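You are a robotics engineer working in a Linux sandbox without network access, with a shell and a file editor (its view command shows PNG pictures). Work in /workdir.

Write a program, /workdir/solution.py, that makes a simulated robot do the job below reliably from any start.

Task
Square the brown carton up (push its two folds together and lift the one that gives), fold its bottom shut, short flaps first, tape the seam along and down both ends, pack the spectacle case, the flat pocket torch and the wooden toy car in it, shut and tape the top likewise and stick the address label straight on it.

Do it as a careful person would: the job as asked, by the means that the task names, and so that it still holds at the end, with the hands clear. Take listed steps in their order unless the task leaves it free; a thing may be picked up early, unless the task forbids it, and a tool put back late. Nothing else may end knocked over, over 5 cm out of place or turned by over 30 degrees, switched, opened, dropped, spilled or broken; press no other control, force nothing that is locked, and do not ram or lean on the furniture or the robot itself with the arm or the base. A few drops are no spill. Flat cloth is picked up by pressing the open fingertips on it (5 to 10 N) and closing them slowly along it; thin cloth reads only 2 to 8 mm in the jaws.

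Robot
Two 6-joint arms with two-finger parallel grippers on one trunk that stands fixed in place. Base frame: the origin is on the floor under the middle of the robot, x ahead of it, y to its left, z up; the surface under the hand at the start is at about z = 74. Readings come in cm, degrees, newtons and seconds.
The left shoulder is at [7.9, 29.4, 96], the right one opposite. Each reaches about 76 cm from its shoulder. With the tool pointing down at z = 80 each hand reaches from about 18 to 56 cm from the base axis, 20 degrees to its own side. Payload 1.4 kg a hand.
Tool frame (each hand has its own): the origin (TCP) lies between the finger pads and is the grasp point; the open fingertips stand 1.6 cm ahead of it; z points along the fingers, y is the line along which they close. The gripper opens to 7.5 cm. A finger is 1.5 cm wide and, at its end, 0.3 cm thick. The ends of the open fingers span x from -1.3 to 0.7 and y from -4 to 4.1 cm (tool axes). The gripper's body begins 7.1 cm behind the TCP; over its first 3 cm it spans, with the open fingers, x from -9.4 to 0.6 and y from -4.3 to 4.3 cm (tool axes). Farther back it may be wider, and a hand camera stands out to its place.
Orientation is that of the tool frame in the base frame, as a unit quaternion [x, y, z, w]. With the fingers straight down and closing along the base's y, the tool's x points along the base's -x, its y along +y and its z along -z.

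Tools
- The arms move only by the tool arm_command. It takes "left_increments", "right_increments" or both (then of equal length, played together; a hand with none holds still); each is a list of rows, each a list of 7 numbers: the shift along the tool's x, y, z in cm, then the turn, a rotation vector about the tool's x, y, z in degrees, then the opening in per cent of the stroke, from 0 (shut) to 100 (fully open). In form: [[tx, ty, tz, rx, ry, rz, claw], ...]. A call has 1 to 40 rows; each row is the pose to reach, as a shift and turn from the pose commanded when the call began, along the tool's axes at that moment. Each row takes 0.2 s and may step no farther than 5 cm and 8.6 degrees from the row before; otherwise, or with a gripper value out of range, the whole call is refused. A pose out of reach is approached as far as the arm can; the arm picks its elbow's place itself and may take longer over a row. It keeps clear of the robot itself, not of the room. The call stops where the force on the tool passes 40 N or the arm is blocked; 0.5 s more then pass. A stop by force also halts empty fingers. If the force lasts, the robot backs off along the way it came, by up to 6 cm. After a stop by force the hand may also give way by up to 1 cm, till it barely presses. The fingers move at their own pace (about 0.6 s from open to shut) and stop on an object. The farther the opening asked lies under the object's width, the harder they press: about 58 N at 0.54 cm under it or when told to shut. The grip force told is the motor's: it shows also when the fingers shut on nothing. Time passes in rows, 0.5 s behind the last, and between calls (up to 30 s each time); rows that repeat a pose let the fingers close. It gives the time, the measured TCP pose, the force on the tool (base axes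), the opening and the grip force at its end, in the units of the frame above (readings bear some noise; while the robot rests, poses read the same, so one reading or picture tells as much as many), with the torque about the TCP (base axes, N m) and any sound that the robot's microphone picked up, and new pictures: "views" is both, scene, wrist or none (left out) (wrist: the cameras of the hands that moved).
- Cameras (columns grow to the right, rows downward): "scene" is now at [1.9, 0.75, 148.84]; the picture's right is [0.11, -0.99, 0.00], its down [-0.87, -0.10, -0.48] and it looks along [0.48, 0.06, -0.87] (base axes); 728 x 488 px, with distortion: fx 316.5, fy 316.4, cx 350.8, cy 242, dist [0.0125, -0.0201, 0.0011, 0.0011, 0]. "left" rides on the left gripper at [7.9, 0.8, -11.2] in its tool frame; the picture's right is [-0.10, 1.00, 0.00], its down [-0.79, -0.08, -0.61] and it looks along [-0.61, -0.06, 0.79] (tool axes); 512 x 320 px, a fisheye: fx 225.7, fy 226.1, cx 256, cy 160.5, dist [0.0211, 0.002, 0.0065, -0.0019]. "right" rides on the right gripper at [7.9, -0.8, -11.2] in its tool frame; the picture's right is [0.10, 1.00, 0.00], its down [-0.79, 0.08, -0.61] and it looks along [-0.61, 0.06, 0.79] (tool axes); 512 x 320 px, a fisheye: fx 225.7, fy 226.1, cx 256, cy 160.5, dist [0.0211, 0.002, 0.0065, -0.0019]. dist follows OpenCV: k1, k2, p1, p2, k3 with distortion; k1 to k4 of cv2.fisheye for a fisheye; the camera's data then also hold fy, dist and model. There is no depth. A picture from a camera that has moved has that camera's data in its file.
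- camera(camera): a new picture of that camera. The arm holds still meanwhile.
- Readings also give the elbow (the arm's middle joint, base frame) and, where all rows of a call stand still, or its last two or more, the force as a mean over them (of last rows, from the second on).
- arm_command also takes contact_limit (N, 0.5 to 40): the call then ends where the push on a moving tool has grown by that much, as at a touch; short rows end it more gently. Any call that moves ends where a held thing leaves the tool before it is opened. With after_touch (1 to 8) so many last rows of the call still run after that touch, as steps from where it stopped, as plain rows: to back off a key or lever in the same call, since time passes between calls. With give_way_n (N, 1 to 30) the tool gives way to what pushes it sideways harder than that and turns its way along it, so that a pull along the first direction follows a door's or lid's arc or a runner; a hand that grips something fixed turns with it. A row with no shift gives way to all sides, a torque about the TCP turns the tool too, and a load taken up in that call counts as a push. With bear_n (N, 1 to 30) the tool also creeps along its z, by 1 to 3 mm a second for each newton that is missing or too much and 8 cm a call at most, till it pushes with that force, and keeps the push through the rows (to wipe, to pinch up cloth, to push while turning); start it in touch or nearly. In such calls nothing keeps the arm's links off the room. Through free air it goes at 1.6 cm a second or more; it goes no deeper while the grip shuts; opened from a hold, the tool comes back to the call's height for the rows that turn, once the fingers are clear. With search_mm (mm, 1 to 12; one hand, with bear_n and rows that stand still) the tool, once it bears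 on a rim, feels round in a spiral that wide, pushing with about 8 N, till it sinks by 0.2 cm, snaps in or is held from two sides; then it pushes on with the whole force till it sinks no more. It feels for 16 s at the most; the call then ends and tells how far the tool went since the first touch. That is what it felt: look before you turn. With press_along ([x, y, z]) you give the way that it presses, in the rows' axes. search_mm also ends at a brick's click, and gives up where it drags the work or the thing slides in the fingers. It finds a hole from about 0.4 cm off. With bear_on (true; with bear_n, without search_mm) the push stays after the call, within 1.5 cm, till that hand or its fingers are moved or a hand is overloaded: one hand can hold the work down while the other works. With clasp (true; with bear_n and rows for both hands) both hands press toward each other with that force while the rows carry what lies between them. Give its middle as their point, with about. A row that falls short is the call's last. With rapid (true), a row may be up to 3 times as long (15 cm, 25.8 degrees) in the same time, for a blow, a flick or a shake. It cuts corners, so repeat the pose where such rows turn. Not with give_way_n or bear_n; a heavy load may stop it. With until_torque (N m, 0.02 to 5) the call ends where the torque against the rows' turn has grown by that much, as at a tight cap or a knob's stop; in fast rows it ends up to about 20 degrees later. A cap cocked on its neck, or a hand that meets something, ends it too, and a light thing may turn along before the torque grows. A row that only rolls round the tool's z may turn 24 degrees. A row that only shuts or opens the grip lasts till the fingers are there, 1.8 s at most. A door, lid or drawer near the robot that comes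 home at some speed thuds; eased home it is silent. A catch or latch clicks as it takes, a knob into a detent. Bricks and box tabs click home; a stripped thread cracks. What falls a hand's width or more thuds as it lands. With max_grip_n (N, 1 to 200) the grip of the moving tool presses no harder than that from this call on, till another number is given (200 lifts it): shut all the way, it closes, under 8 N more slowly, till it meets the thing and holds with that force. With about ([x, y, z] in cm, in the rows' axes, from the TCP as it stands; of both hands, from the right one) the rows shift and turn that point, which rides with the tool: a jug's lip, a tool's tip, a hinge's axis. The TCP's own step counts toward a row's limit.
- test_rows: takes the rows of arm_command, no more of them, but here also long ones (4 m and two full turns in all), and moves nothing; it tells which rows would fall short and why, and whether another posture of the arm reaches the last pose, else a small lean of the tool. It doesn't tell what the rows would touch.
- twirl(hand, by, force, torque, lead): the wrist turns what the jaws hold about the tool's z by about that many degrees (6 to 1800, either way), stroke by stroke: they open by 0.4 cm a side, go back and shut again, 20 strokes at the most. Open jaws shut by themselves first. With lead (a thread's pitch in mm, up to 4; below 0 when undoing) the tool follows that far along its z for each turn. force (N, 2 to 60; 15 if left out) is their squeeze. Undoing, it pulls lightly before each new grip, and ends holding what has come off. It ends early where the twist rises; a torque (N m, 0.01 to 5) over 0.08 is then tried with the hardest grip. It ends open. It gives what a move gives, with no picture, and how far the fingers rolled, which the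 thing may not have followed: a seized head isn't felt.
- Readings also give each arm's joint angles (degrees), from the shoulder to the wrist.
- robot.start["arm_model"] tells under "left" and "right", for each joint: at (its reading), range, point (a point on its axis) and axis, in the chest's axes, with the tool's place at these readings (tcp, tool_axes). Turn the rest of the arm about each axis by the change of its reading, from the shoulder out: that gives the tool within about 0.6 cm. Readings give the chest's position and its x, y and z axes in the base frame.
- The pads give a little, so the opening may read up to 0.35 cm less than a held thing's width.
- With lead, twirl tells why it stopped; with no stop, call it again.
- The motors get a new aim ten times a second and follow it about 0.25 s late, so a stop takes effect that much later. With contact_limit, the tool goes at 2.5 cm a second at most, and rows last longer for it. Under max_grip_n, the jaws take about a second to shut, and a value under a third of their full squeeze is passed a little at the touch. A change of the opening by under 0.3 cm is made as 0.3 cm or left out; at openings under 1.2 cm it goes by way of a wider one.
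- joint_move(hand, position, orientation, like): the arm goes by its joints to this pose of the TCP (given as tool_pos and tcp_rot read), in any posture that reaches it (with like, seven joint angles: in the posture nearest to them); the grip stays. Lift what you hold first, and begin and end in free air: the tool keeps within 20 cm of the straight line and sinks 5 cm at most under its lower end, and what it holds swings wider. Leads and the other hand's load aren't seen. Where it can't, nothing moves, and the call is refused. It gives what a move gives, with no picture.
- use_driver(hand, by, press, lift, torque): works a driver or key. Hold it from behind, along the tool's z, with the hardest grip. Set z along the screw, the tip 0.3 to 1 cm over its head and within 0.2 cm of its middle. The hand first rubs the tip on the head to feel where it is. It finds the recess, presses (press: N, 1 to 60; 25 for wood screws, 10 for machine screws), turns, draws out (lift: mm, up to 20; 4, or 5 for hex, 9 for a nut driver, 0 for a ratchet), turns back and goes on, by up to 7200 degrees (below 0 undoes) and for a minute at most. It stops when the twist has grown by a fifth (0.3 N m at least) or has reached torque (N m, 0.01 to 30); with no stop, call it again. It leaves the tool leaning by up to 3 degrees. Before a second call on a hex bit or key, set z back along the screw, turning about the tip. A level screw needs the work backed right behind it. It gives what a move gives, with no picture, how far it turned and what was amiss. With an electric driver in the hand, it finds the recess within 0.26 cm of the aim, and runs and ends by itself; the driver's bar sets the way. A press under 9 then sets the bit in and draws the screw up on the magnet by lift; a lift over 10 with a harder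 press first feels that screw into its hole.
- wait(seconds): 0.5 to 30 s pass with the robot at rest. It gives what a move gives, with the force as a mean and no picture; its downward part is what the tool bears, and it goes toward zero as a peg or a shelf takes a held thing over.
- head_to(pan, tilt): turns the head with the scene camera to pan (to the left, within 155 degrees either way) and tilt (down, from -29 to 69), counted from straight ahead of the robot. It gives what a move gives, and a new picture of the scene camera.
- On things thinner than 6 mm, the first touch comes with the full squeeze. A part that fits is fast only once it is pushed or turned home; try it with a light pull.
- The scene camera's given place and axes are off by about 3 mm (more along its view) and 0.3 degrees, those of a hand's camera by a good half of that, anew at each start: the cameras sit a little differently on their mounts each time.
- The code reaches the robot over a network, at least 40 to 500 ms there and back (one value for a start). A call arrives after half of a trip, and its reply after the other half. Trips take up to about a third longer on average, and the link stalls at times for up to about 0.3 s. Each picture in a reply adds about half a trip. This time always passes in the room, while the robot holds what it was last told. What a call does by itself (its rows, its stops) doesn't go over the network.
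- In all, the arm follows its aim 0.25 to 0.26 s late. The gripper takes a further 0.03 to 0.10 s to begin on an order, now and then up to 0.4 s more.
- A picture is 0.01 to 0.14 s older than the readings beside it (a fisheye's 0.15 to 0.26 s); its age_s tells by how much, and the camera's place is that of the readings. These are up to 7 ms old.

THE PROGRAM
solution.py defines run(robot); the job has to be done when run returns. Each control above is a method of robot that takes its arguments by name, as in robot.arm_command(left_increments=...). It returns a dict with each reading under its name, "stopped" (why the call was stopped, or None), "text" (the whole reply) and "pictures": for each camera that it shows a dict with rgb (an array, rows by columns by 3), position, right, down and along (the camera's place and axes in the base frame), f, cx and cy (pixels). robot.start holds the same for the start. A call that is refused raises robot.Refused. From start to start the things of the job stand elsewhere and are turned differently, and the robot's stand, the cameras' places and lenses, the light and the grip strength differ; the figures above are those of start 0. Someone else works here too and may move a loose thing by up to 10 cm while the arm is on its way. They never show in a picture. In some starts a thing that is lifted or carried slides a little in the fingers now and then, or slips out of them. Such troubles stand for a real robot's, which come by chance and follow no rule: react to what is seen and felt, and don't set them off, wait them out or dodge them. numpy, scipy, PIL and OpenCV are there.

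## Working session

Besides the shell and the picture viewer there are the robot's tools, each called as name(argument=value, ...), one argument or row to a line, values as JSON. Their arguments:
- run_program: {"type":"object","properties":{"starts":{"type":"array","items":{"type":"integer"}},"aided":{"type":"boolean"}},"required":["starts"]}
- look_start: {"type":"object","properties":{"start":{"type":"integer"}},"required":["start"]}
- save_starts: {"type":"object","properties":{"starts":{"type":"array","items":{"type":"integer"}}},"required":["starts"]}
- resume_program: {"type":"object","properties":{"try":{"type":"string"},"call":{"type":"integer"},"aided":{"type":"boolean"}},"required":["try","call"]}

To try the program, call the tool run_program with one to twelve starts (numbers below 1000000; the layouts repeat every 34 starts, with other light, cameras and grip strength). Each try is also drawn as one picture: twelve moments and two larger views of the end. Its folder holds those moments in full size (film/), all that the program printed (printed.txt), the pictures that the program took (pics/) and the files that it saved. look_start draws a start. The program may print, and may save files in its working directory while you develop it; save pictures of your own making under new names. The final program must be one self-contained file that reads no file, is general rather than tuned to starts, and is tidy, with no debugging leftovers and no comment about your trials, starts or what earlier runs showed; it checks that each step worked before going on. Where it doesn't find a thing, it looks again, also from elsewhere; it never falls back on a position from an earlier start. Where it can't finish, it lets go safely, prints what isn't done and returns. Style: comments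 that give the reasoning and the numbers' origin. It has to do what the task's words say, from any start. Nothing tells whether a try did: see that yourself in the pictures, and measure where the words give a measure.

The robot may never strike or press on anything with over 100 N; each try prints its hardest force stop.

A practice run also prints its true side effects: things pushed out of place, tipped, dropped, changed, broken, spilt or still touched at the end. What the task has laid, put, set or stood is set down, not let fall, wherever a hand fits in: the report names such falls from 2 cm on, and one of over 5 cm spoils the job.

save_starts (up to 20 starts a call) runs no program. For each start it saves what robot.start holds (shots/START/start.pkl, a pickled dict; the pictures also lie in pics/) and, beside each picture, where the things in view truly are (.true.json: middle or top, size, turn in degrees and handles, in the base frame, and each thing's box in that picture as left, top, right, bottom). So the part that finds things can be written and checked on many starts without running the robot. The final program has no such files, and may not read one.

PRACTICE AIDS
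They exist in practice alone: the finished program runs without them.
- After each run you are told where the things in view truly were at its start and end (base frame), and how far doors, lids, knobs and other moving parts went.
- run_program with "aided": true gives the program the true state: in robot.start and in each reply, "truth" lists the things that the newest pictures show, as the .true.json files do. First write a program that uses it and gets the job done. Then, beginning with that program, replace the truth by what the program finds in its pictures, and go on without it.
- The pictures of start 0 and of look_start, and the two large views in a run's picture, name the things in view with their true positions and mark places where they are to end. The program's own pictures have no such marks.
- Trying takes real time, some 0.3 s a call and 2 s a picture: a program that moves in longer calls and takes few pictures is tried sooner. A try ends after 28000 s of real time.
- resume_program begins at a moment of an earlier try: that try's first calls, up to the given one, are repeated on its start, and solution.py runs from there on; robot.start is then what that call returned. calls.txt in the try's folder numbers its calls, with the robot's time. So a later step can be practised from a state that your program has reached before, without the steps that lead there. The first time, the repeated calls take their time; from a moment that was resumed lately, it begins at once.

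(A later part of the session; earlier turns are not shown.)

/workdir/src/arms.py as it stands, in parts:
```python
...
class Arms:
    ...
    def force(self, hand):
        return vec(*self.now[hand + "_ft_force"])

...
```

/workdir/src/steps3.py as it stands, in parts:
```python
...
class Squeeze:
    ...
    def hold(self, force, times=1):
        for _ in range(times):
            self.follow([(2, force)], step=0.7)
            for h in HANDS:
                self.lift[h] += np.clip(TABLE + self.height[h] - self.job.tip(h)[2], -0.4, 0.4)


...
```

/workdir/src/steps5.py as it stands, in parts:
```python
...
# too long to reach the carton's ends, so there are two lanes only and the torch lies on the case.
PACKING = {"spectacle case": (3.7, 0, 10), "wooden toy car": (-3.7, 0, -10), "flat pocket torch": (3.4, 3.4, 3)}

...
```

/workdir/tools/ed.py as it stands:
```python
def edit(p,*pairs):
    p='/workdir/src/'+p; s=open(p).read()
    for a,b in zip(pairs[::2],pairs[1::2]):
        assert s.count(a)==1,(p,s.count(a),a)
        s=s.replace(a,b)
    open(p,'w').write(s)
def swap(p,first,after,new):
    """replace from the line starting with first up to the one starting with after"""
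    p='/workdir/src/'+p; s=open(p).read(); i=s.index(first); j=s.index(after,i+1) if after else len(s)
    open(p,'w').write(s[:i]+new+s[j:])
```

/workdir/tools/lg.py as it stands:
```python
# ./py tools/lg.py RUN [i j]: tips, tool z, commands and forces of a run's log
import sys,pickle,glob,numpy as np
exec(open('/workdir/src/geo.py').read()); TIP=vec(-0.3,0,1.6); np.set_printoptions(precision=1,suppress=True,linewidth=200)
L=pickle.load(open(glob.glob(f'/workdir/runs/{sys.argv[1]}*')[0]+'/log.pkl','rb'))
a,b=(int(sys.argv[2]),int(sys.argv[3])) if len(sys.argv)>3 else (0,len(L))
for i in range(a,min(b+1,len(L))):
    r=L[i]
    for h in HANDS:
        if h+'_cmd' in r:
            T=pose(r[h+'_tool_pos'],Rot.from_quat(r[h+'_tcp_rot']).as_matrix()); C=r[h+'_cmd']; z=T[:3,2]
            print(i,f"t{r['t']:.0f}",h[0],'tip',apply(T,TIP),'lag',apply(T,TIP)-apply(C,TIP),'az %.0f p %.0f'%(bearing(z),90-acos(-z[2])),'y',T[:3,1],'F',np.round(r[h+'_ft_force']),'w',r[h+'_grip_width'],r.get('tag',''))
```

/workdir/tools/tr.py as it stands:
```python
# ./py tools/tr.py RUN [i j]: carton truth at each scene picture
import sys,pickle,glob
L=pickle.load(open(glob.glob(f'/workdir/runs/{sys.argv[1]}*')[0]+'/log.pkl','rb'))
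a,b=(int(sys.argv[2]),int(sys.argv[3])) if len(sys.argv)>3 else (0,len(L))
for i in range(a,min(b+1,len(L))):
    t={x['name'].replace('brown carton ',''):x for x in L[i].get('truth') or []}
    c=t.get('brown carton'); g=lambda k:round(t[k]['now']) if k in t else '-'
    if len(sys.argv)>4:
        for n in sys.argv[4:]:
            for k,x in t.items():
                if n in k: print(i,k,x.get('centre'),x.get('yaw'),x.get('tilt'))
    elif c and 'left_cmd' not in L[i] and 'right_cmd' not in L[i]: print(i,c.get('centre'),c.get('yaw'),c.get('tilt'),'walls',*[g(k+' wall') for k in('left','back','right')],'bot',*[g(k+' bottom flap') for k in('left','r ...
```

```bash
cd /workdir; for d in runs/069*; do echo "## $d"; grep -v '^ *$' $d/printed.txt | grep -v '   seen' | cut -c1-230 | awk '/^==/{printf "%s %s; ", $2, $3; next}{print ""; print}' | grep -v '^$'; done
```

```text
## runs/069_start0
survey #3; moved wooden; moved tape; slide_carton #54; slide_carton #79; slide_carton #104; 
  plan -0.3 reach the carton's folds ((20, 40, 30), (30, 10, 0)) l wooden toy car@2=1.4 r reach@0=4.0
moved wooden; 
  plan -1.2 slide the carton ((30, 30, 0), (30, 10, 0)) l label@2=-0.7 r reach@6=2.8
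#152 t373 l [48.7  9.7 81.3] e [-1.8 -1.5  5.2] 10 F [ 0. -0.  1.] w 0.0 stopped in row 4 (left hand): the force on the tool passed its limit at 52 N (the readings stopped in row 4 (left hand): the force on the tool passed its lim
#152 t373 r [ 48.8 -34.7  79.7] e [-0.  -0.4  2.8] 1 F [ 1.  0. -1.] w 0.0 stopped in row 4 (left hand): the force on the tool passed its limit at 52 N (the readings stopped in row 4 (left hand): the force on the tool passed its l
  plan -1.2 slide the carton ((30, 30, 0), (30, 10, 0)) l label@1=-0.7 r reach@6=2.8
#160 t422 l [53.1  9.5 83.2] e [ 5.4 -0.7  8. ] 15 F [ 0. -2. -0.] w 0.0 stopped in row 3 (left hand): the force on the tool passed its limit at 50 N (the readings stopped in row 3 (left hand): the force on the tool passed its lim
#160 t422 r [ 48.7 -34.6  80.7] e [ 0.2 -0.1  3.8] 1 F [ 0.  0. -1.] w 0.0 stopped in row 3 (left hand): the force on the tool passed its limit at 50 N (the readings stopped in row 3 (left hand): the force on the tool passed its l
  plan -1.2 slide the carton ((30, 30, 0), (30, 10, 0)) l label@1=-0.7 r reach@6=2.8
#168 t472 l [51.5 13.1 83.3] e [2.7 4.9 7.6] 13 F [-6.  5. 13.] w 0.0 stopped in row 2 (left hand): the force on the tool passed its limit at 52 N (the readings stopped in row 2 (left hand): the force on the tool passed its limit 
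#168 t472 r [ 48.7 -34.8  81.4] e [ 0.  -0.3  4.5] 1 F [ 0.  1. -1.] w 0.0 stopped in row 2 (left hand): the force on the tool passed its limit at 52 N (the readings stopped in row 2 (left hand): the force on the tool passed its l
  plan -1.2 slide the carton ((30, 30, 0), (30, 10, 0)) l label@1=-0.7 r reach@6=2.8
#173 t517 l [50.2 11.7 83.4] e [0.2 1.1 2.1] 1 F [-0.  2.  4.] w 0.0 stopped in row 22 (left hand): the force on the tool passed its limit at 52 N (the reading stopped in row 22 (left hand): the force on the tool passed its limit 
  !! margin 174 right -9.6 [-86.   7. -25.  98.   1.  -4.] leave_folds
#174 t518 l [47.9 14.8 88.3] e [ 0.3  0.1 -2.1] 1 F [ 0. -0. -2.] w 0.0  right hand out of reach, approached as far as the arm can: row 4 (row 4: joint 4 at its end (1 is at the shoulder); short by 1.8 cm and 0.0 
#174 t518 r [  8.8 -57.1 107.3] e [ 1.1 -0.4 -3.6] 1 F [ 1.  2. -2.] w 0.0  right hand out of reach, approached as far as the arm can: row 4 (row 4: joint 4 at its end (1 is at the shoulder); short by 1.8 cm and 0.0 
  plan -1.2 slide the carton ((30, 30, 0), (30, 10, 0)) l label@2=-0.7 r reach@6=2.8
#178 t558 l [54.4 16.7 83.6] e [4.4 6.1 2.4] 10 F [-0. -0. -0.] w 0.0 stopped in row 22 (left hand): the force on the tool passed its limit at 40 N (the reading stopped in row 22 (left hand): the force on the tool passed its limit
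  !! margin 179 right -9.6 [-86.   7. -25.  98.   1.  -4.] leave_folds
#179 t560 l [52.6 19.7 86.9] e [ 0.9  0.1 -3.8] 0 F [ 3.  0. -1.] w 0.0  right hand out of reach, approached as far as the arm can: row 3 (row 3: joint 4 at its end (1 is at the shoulder); short by 0.5 cm and 0.0 
#179 t560 r [  9.1 -56.7 106.7] e [ 1.4  0.1 -4.2] 0 F [ 1.  2. -2.] w 0.0  right hand out of reach, approached as far as the arm can: row 3 (row 3: joint 4 at its end (1 is at the shoulder); short by 0.5 cm and 0.0 
  plan -1.2 slide the carton ((30, 30, 0), (30, 10, 0)) l label@2=-0.7 r reach@6=2.8
#183 t600 l [56.8 18.5 80.3] e [ 6.9  7.9 -1. ] 22 F [-1.  4.  2.] w 0.0 stopped in row 23 (left hand): the force on the tool passed its limit at 47 N (the reading stopped in row 23 (left hand): the force on the tool passed its li
  !! margin 184 right -9.6 [-86.   7. -25.  98.   1.  -4.] leave_folds
#184 t602 l [54.6 20.8 85.2] e [ 0.4 -0.7 -2.1] 3 F [ 3. -1. -1.] w 0.0  right hand out of reach, approached as far as the arm can: row 4 (row 4: joint 4 at its end (1 is at the shoulder); short by 2.1 cm and 0.0 
#184 t602 r [  8.8 -56.8 107. ] e [ 1.  -0.1 -3.9] 1 F [-0. -0. -0.] w 0.0  right hand out of reach, approached as far as the arm can: row 4 (row 4: joint 4 at its end (1 is at the shoulder); short by 2.1 cm and 0.0 
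FAILED Failed('the carton did not open') ['square_up:1490']
## runs/069_start1
survey #3; moved tape; 
#56 t112 l [46.  10.9 79.7] e [-0.1 -0.  -2. ] 0 F [-0.  0. -0.] w 2.88 stopped in row 2 (left hand): the held thing left the tool; the commanded pose is now the  stopped in row 2 (left hand): the held thing left the tool; the com
FAILED Stopped('a move was stopped: stopped in row 2 (left hand): the held thing left the tool; the commanded pose is now the measured one') ['square_up:1473', 'make_room:1299', 'move_good:1228', 'take_good:1186']
## runs/069_start14
survey #3; moved flat; moved flat; moved wooden; moved spectacle; 
  plan -0.3 reach the carton's folds ((20, 40, 30), (30, 20, 0)) l label@1=1.4 r reach@6=3.2
  plan -0.9 reach the carton's folds ((20, 40, 30), (30, 20, 0)) l spectacle case@1=0.8 r reach@6=2.5
moved spectacle; 
  plan -1.1 reach the carton's folds ((20, 40, 30), (30, 20, 0)) l label@1=0.6 r reach@6=1.9
FAILED Failed('the carton did not open') ['square_up:1490']
## runs/069_start3
survey #3; slide_carton #23; moved flat; slide_carton #62; slide_carton #116; slide_carton #141; slide_carton #166; slide_carton #219; slide_carton #244; slide_carton #269; slide_carton #293; 
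FAILED Failed('the carton did not open') ['square_up:1490']
## runs/069_start8
survey #3; moved flat; 
#48 t115 l [35.7  4.1 81.1] e [0. 0. 0.] 0 F [ 0. -0. -0.] w 2.67 stopped in row 3 (left hand): the held thing left the tool; the commanded pose is now the  stopped in row 3 (left hand): the held thing left the tool; the commanded
FAILED Stopped('a move was stopped: stopped in row 3 (left hand): the held thing left the tool; the commanded pose is now the measured one') ['square_up:1473', 'make_room:1299', 'move_good:1228', 'take_good:1186']
## runs/069_start9
survey #3; moved wooden; slide_carton #37; moved wooden; slide_carton #70; slide_carton #90; slide_carton #111; 
  plan -0.7 reach the carton's folds ((20, 40, 0), (30, 0, 30)) l label@1=0.4 r own@1=3.5
moved flat; moved wooden; moved tape; 
  plan -0.9 slide the carton ((30, 40, 0), (30, 0, 30)) l label@1=-0.3 r tape gun@6=2.8
#210 t617 l [51.9  1.7 79.6] e [-1.1 -1.2  4.2] 8 F [-5.  3. 15.] w 0.0 stopped in row 1 (left hand): the force on the tool passed its limit at 40 N (the readings stopped in row 1 (left hand): the force on the tool passed its limi
#210 t617 r [ 27.6 -34.7  76.1] e [-0.1  0.1 -0. ] 0 F [-0. -0. -1.] w 0.0 stopped in row 1 (left hand): the force on the tool passed its limit at 40 N (the readings stopped in row 1 (left hand): the force on the tool passed its l
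  plan -0.9 slide the carton ((30, 40, 0), (30, 0, 30)) l label@1=-0.3 r tape gun@6=2.8
#221 t664 l [52.2  2.1 79.4] e [-0.2 -0.2  2.6] 3 F [-6.  4. 14.] w 0.0 stopped in row 1 (left hand): the force on the tool passed its limit at 40 N (the readings stopped in row 1 (left hand): the force on the tool passed its limi
#221 t664 r [ 27.7 -34.8  76.5] e [-0.  -0.1  0.1] 1 F [ 0. -1. -0.] w 0.0 stopped in row 1 (left hand): the force on the tool passed its limit at 40 N (the readings stopped in row 1 (left hand): the force on the tool passed its l
  plan -0.9 slide the carton ((30, 40, 0), (30, 0, 30)) l label@1=-0.3 r tape gun@6=2.8
slide_carton #249; 
FAILED Failed('the carton did not open') ['square_up:1490']
```

```bash
cd /workdir
./py tools/lg.py 069_start3 8 23 | grep ' l ' | cut -c1-110; ./py tools/tr.py 069_start3 12 23 'brown carton' | grep -E '^[0-9]+ brown carton \[' | tr '\n' ';'; echo; ./py tools/lg.py 069_start14 12 25 | grep ' l ' | cut -c1-110;  ./py tools/tr.py 069_start14 14 25 'brown carton' | grep -E '^[0-9]+ brown carton \[' | tr '\n' ';'; echo; ./py tools/lg.py 066_start3 10 20 | grep ' l ' | cut -c1-110
```

```text
8 t24 l tip [46.6 -2.9 75.4] lag [0.1 0.1 0. ] az -72 p 59 y [ 0.1  0.9 -0.5] F [-0. -0.  1.] w 0.0 
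9 t24 l tip [46.6 -3.  75.1] lag [-0.  0. -0.] az -72 p 59 y [ 0.1  0.9 -0.5] F [-2.  0.  1.] w 0.0 
10 t25 l tip [46.6 -3.  74.8] lag [0. 0. 0.] az -72 p 59 y [ 0.1  0.9 -0.5] F [-0.  0.  1.] w 0.0 
11 t26 l tip [46.6 -3.  74.5] lag [0. 0. 0.] az -72 p 59 y [ 0.1  0.9 -0.5] F [-0.  0.  1.] w 0.0 
12 t27 l tip [46.5 -3.  74.3] lag [-0.1  0.   0.1] az -72 p 59 y [ 0.1  0.9 -0.5] F [1. 1. 2.] w 0.0 
13 t28 l tip [46.5 -3.  74.2] lag [-0.1  0.   0.3] az -73 p 58 y [ 0.1  0.9 -0.5] F [-2.  2.  5.] w 0.0 
14 t28 l tip [46.4 -3.  74.2] lag [-0.1 -0.   0.5] az -74 p 58 y [ 0.1  0.9 -0.5] F [-2.  3. 10.] w 0.0 
15 t30 l tip [46.5 -3.9 74.6] lag [-0.1  0.   0. ] az -73 p 58 y [ 0.1  0.9 -0.5] F [-2.  2.  0.] w 0.0 
16 t30 l tip [46.5 -4.  74.6] lag [-0.1 -0.   0. ] az -73 p 58 y [ 0.1  0.9 -0.5] F [-2.  1.  1.] w 0.0 
17 t31 l tip [46.5 -4.  74.6] lag [-0.1 -0.   0. ] az -73 p 58 y [ 0.1  0.9 -0.5] F [-2.  2.  1.] w 0.0 
18 t33 l tip [47.  -7.7 75.9] lag [ 0.1  0.1 -0.1] az -74 p 54 y [ 0.1  0.8 -0.6] F [-1. -0.  0.] w 0.0 
19 t34 l tip [47.  -9.1 75.3] lag [0.  0.1 0.1] az -74 p 55 y [ 0.1  0.8 -0.5] F [-2.  2.  2.] w 0.0 
20 t36 l tip [48.3 -8.1 75.2] lag [-0.3 -0.3  0.5] az -76 p 54 y [ 0.1  0.8 -0.6] F [-3.  2.  4.] w 0.0 
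21 t37 l tip [49.7 -7.  75.1] lag [-0.5 -0.7  0.8] az -78 p 53 y [ 0.1  0.8 -0.6] F [-4.  3.  6.] w 0.0 
22 t38 l tip [49.7 -6.9 75. ] lag [-0.3 -2.   2. ] az -78 p 53 y [ 0.1  0.8 -0.6] F [-2. -2. 12.] w 0.0 
23 t40 l tip [48.  -1.9 79.9] lag [ 0.1  0.  -0.1] az -73 p 58 y [ 0.1  0.9 -0.5] F [ 3. -1.  0.] w 0.0 slide_
12 brown carton [47.0, -17.0, 74.2] -90.0 0;13 brown carton [47.0, -17.0, 74.2] -90.0 0;14 brown carton [47.0, -17.0, 74.2] -90.0 0;15 brown carton [47.0, -17.0, 74.2] -90.0 0;16 brown carton [47.0, -17.0, 74.2] -90.0 0;17 brown carton [47.0, -17.0, 74.2] -90.0 0;18 brown carton [47.3, -15.0, 74.2] -91.0 0;19 brown carton [47.4, -13.5, 74.2] -92.0 0;20 brown carton [48.4, -12.7, 74.2] -91.0 0;21 brown carton [49.7, -11.6, 74.2] -92.0 0;22 brown carton [49.7, -11.6, 74.2] -92.0 0;23 brown carton [49.9, -8.7, 74.2] -91.0 0;
12 t26 l tip [52.8  0.7 74.5] lag [0.1 0.  0.3] az -79 p 59 y [ 0.2  0.9 -0.5] F [ 0. -1.  1.] w 0.0 
13 t27 l tip [52.8  0.7 74.1] lag [0.1 0.1 0.2] az -79 p 59 y [ 0.2  0.9 -0.5] F [-1.  0.  0.] w 0.0 
14 t28 l tip [52.7  0.8 73.7] lag [-0.   0.1  0.1] az -79 p 59 y [ 0.2  0.9 -0.5] F [-1.  0.  0.] w 0.0 
15 t28 l tip [52.7  0.7 73.6] lag [-0.   0.1  0.3] az -80 p 58 y [ 0.2  0.9 -0.5] F [-3.  1.  4.] w 0.0 
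16 t29 l tip [52.6  0.5 73.6] lag [-0.1 -0.1  0.6] az -81 p 57 y [ 0.2  0.8 -0.5] F [1. 2. 7.] w 0.0 
17 t31 l tip [52.3 -0.2 73.9] lag [-0.2  0.1  0. ] az -80 p 58 y [ 0.2  0.8 -0.5] F [-1.  0.  0.] w 0.0 
18 t32 l tip [52.5 -0.3 74. ] lag [-0.   0.   0.2] az -80 p 58 y [ 0.2  0.8 -0.5] F [-3.  1.  1.] w 0.0 
19 t32 l tip [52.5 -0.3 73.9] lag [-0.   0.   0.2] az -80 p 58 y [ 0.2  0.8 -0.5] F [-2.  1. -0.] w 0.0 
20 t34 l tip [52.2 -3.8 74.8] lag [0.  0.2 0.1] az -81 p 54 y [ 0.2  0.8 -0.6] F [-0.  1.  0.] w 0.0 
21 t36 l tip [51.8 -7.2 75.4] lag [0.1 0.1 0.1] az -83 p 51 y [ 0.2  0.8 -0.6] F [ 2. -0.  1.] w 0.0 
22 t37 l tip [51.6 -8.6 76.1] lag [0.2 0.2 0.1] az -85 p 47 y [ 0.2  0.7 -0.7] F [ 2. -1. -0.] w 0.0 
23 t38 l tip [51.3 -9.9 76.6] lag [0.2 0.1 0.1] az -87 p 44 y [ 0.2  0.7 -0.7] F [-4.  2.  1.] w 0.0 
24 t46 l tip [52.3 -6.1 74.3] lag [ 0.3 -1.7  1.9] az -85 p 44 y [ 0.2  0.7 -0.7] F [-0. -3.  7.] w 0.0 
14 brown carton [50.5, -13.2, 74.2] -97.0 0;15 brown carton [50.5, -13.2, 74.2] -97.0 0;16 brown carton [50.5, -13.2, 74.2] -97.0 0;17 brown carton [50.5, -13.2, 74.2] -97.0 0;18 brown carton [50.5, -13.2, 74.2] -97.0 0;19 brown carton [50.5, -13.2, 74.2] -97.0 0;20 brown carton [50.7, -12.3, 74.2] -97.0 0;21 brown carton [51.8, -9.0, 74.2] -100.0 0;22 brown carton [51.8, -9.0, 74.2] -100.0 0;23 brown carton [51.8, -9.0, 74.2] -100.0 0;24 brown carton [52.5, -7.4, 74.2] -101.0 0;25 brown carton [52.5, -7.4, 74.2] -101.0 0;
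10 t21 l tip [46.5 -3.  74.8] lag [0.  0.1 0. ] az -89 p 60 y [-0.   0.9 -0.5] F [-0.  0.  0.] w 0.0 
11 t22 l tip [46.5 -3.  74.5] lag [0.  0.1 0.1] az -89 p 60 y [-0.   0.9 -0.5] F [-1.  0.  1.] w 0.0 
12 t23 l tip [46.6 -3.  74.3] lag [0.1 0.1 0.2] az -89 p 60 y [-0.   0.9 -0.5] F [-0.  0.  2.] w 0.0 
13 t24 l tip [46.5 -3.1 74.2] lag [-0.   0.   0.4] az -90 p 60 y [-0.   0.9 -0.5] F [1. 2. 5.] w 0.0 
14 t25 l tip [46.4 -3.1 74.2] lag [-0.  -0.   0.6] az -90 p 59 y [-0.   0.9 -0.5] F [-1.  3.  7.] w 0.0 
15 t26 l tip [46.6 -4.  74.5] lag [-0.  -0.   0.1] az -90 p 60 y [-0.   0.9 -0.5] F [ 2. -1. -0.] w 0.0 
16 t27 l tip [46.6 -4.  74.4] lag [-0.1 -0.   0.1] az -90 p 60 y [-0.   0.9 -0.5] F [-2.  2.  0.] w 0.0 
17 t28 l tip [46.6 -4.  74.4] lag [-0.1 -0.   0.1] az -90 p 60 y [-0.   0.9 -0.5] F [-2.  1.  0.] w 0.0 
18 t30 l tip [46.6 -5.9 74.4] lag [-0.4  2.  -1.2] az -89 p 60 y [-0.   0.9 -0.5] F [ 0.  7. -0.] w 0.0 
20 t40 l tip [46.7 -5.8 74.4] lag [-0.   0.7 -0.4] az -90 p 52 y [-0.   0.8 -0.6] F [2. 4. 2.] w 0.0 
```

```bash
cd /workdir
./py tools/lg.py 069_start1 50 56 | cut -c1-118; ./py tools/tr.py 069_start1 51 56 torch | tr '\n' ';' | sed 's/flat pocket torch//g'; echo; ./py tools/lg.py 069_start8 44 48 | cut -c1-118; ./py tools/tr.py 069_start8 44 48 torch | tr '\n' ';' | sed 's/flat pocket torch//g'; echo; grep -c . runs/069_start1/printed.txt; ./py tools/tr.py 069_start1 3 50 torch | awk '{k=$5" "$6" "$8; if(k!=p)print; p=k}' | tr '\n' ';' | sed 's/flat pocket torch//g'
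```

```text
50 t108 l tip [55.3  9.6 75.7] lag [0.  0.1 0.2] az -69 p 55 y [ 0.3  0.8 -0.5] F [0. 0. 1.] w 0.0 
50 t108 r tip [ 48.1 -33.4  75.5] lag [ 0.  -0.1  0.1] az 64 p 58 y [0.1 0.9 0.5] F [1. 0. 0.] w 0.0 
51 t109 l tip [55.3  9.6 75.4] lag [0.  0.1 0.3] az -69 p 55 y [ 0.3  0.8 -0.5] F [1. 1. 1.] w 0.0 
51 t109 r tip [ 48.  -33.5  75.2] lag [-0.1 -0.1  0.1] az 64 p 58 y [0.1 0.9 0.5] F [-1.  1.  1.] w 0.0 
52 t110 l tip [55.2  9.5 75.2] lag [-0.  -0.   0.3] az -69 p 55 y [ 0.3  0.8 -0.5] F [ 0. -0.  0.] w 0.0 
52 t110 r tip [ 48.  -33.4  74.9] lag [-0.  -0.1  0.1] az 64 p 58 y [0.1 0.9 0.5] F [0. 1. 1.] w 0.0 
53 t111 l tip [55.3  9.6 74.7] lag [-0.   0.1  0.2] az -69 p 55 y [ 0.3  0.8 -0.5] F [-2. -0.  1.] w 0.0 
53 t111 r tip [ 48.  -33.5  74.5] lag [-0.  -0.1  0.1] az 64 p 58 y [0.1 0.9 0.5] F [0. 0. 1.] w 0.0 
54 t112 l tip [55.3  9.6 74.6] lag [0.  0.1 0.3] az -69 p 55 y [ 0.3  0.8 -0.5] F [1. 1. 1.] w 0.0 
54 t112 r tip [ 48.  -33.4  74.3] lag [-0.1 -0.1  0.1] az 64 p 58 y [0.1 0.9 0.5] F [-1.  1.  2.] w 0.0 
55 t112 l tip [55.3  9.6 74.2] lag [-0.   0.   0.3] az -69 p 55 y [ 0.3  0.8 -0.5] F [1. 1. 1.] w 0.0 
55 t112 r tip [ 48.  -33.5  74.1] lag [-0.1 -0.1  0.2] az 64 p 58 y [0.1 0.9 0.5] F [-2.  0.  2.] w 0.0 
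56 t113 l tip [55.2  9.6 73.8] lag [-0.1  0.1  0.2] az -69 p 55 y [ 0.3  0.8 -0.5] F [-2.  0. -0.] w 0.0 
56 t113 r tip [ 48.  -33.3  74.1] lag [-0.1  0.   0.5] az 64 p 58 y [0.1 0.9 0.5] F [-2. -1.  5.] w 0.0 
51  [55.9, 21.7, 75.5] -139.0 0;52  [55.9, 21.7, 75.5] -139.0 0;53  [55.9, 21.7, 75.5] -139.0 0;54  [55.9, 21.7, 75.5] -139.0 0;55  [55.9, 21.7, 75.5] -139.0 0;56  [55.9, 21.7, 75.5] -139.0 0;
45 t109 l tip [36.   4.  79.6] lag [-0.  -0.   0.1] az -19 p 90 y [ 0.  1. -0.] F [-2.  1.  0.] w 7.5 
46 t111 l tip [36.   4.  75.2] lag [-0.  -0.1  0.2] az -0 p 90 y [0. 1. 0.] F [ 0. -1.  0.] w 7.5 
47 t113 l tip [36.   4.1 75.1] lag [-0.  -0.   0.2] az 135 p 90 y [0. 1. 0.] F [-2.  2.  0.] w 5.04 
48 t115 l tip [36.   4.1 79.5] lag [0. 0. 0.] az 116 p 90 y [0. 1. 0.] F [ 0. -0. -0.] w 2.67 
44  [39.9, 5.7, 75.5] -180.0 0;45  [39.9, 5.7, 75.5] -180.0 0;46  [39.9, 5.7, 75.5] -180.0 0;47  [40.0, 5.4, 75.5] -179.0 1;48  [39.8, 5.5, 75.5] -179.0 0;
6
3  [54.3, 10.9, 75.5] 149.0 0;38  [54.1, 10.7, 75.5] 151.0 0;39  [54.0, 10.7, 79.5] 151.0 1;40  [55.9, 21.4, 80.0] -140.0 6;41  [55.9, 21.5, 77.1] -139.0 6;42  [56.0, 21.5, 75.7] -139.0 6;43  [55.9, 21.7, 75.5] -139.0 0;
```

```bash
cd /workdir && ls && wc -l src/*.py
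```

```text
__pycache__
build
last
pics
py
runs
shots
show
solution.py
src
start0
tools
view
   303 src/arms.py
    38 src/base0.py
   124 src/dbg.py
   135 src/dev.py
    22 src/e1.py
    39 src/e10.py
    50 src/e11.py
    48 src/e12.py
    58 src/e13.py
    36 src/e14.py
    45 src/e15.py
    53 src/e16.py
    57 src/e17.py
    50 src/e18.py
    47 src/e19.py
    12 src/e2.py
    54 src/e20.py
    38 src/e21.py
    47 src/e22.py
    64 src/e23.py
    59 src/e24.py
    49 src/e25.py
    40 src/e26.py
    29 src/e3.py
     4 src/e30.py
     8 src/e31.py
     5 src/e32.py
     5 src/e33.py
     6 src/e34.py
    25 src/e35.py
    20 src/e4.py
     7 src/e40.py
     9 src/e41.py
    34 src/e42.py
     3 src/e43.py
     8 src/e44.py
    26 src/e5.py
    29 src/e6.py
    17 src/e7.py
    21 src/e8.py
    30 src/e9.py
   233 src/geo.py
   167 src/model.py
   249 src/see.py
   132 src/steps1.py
   232 src/steps2.py
   335 src/steps3.py
   318 src/steps4.py
   183 src/steps5.py
   109 src/steps6.py
    34 src/x.py
  3746 total
```

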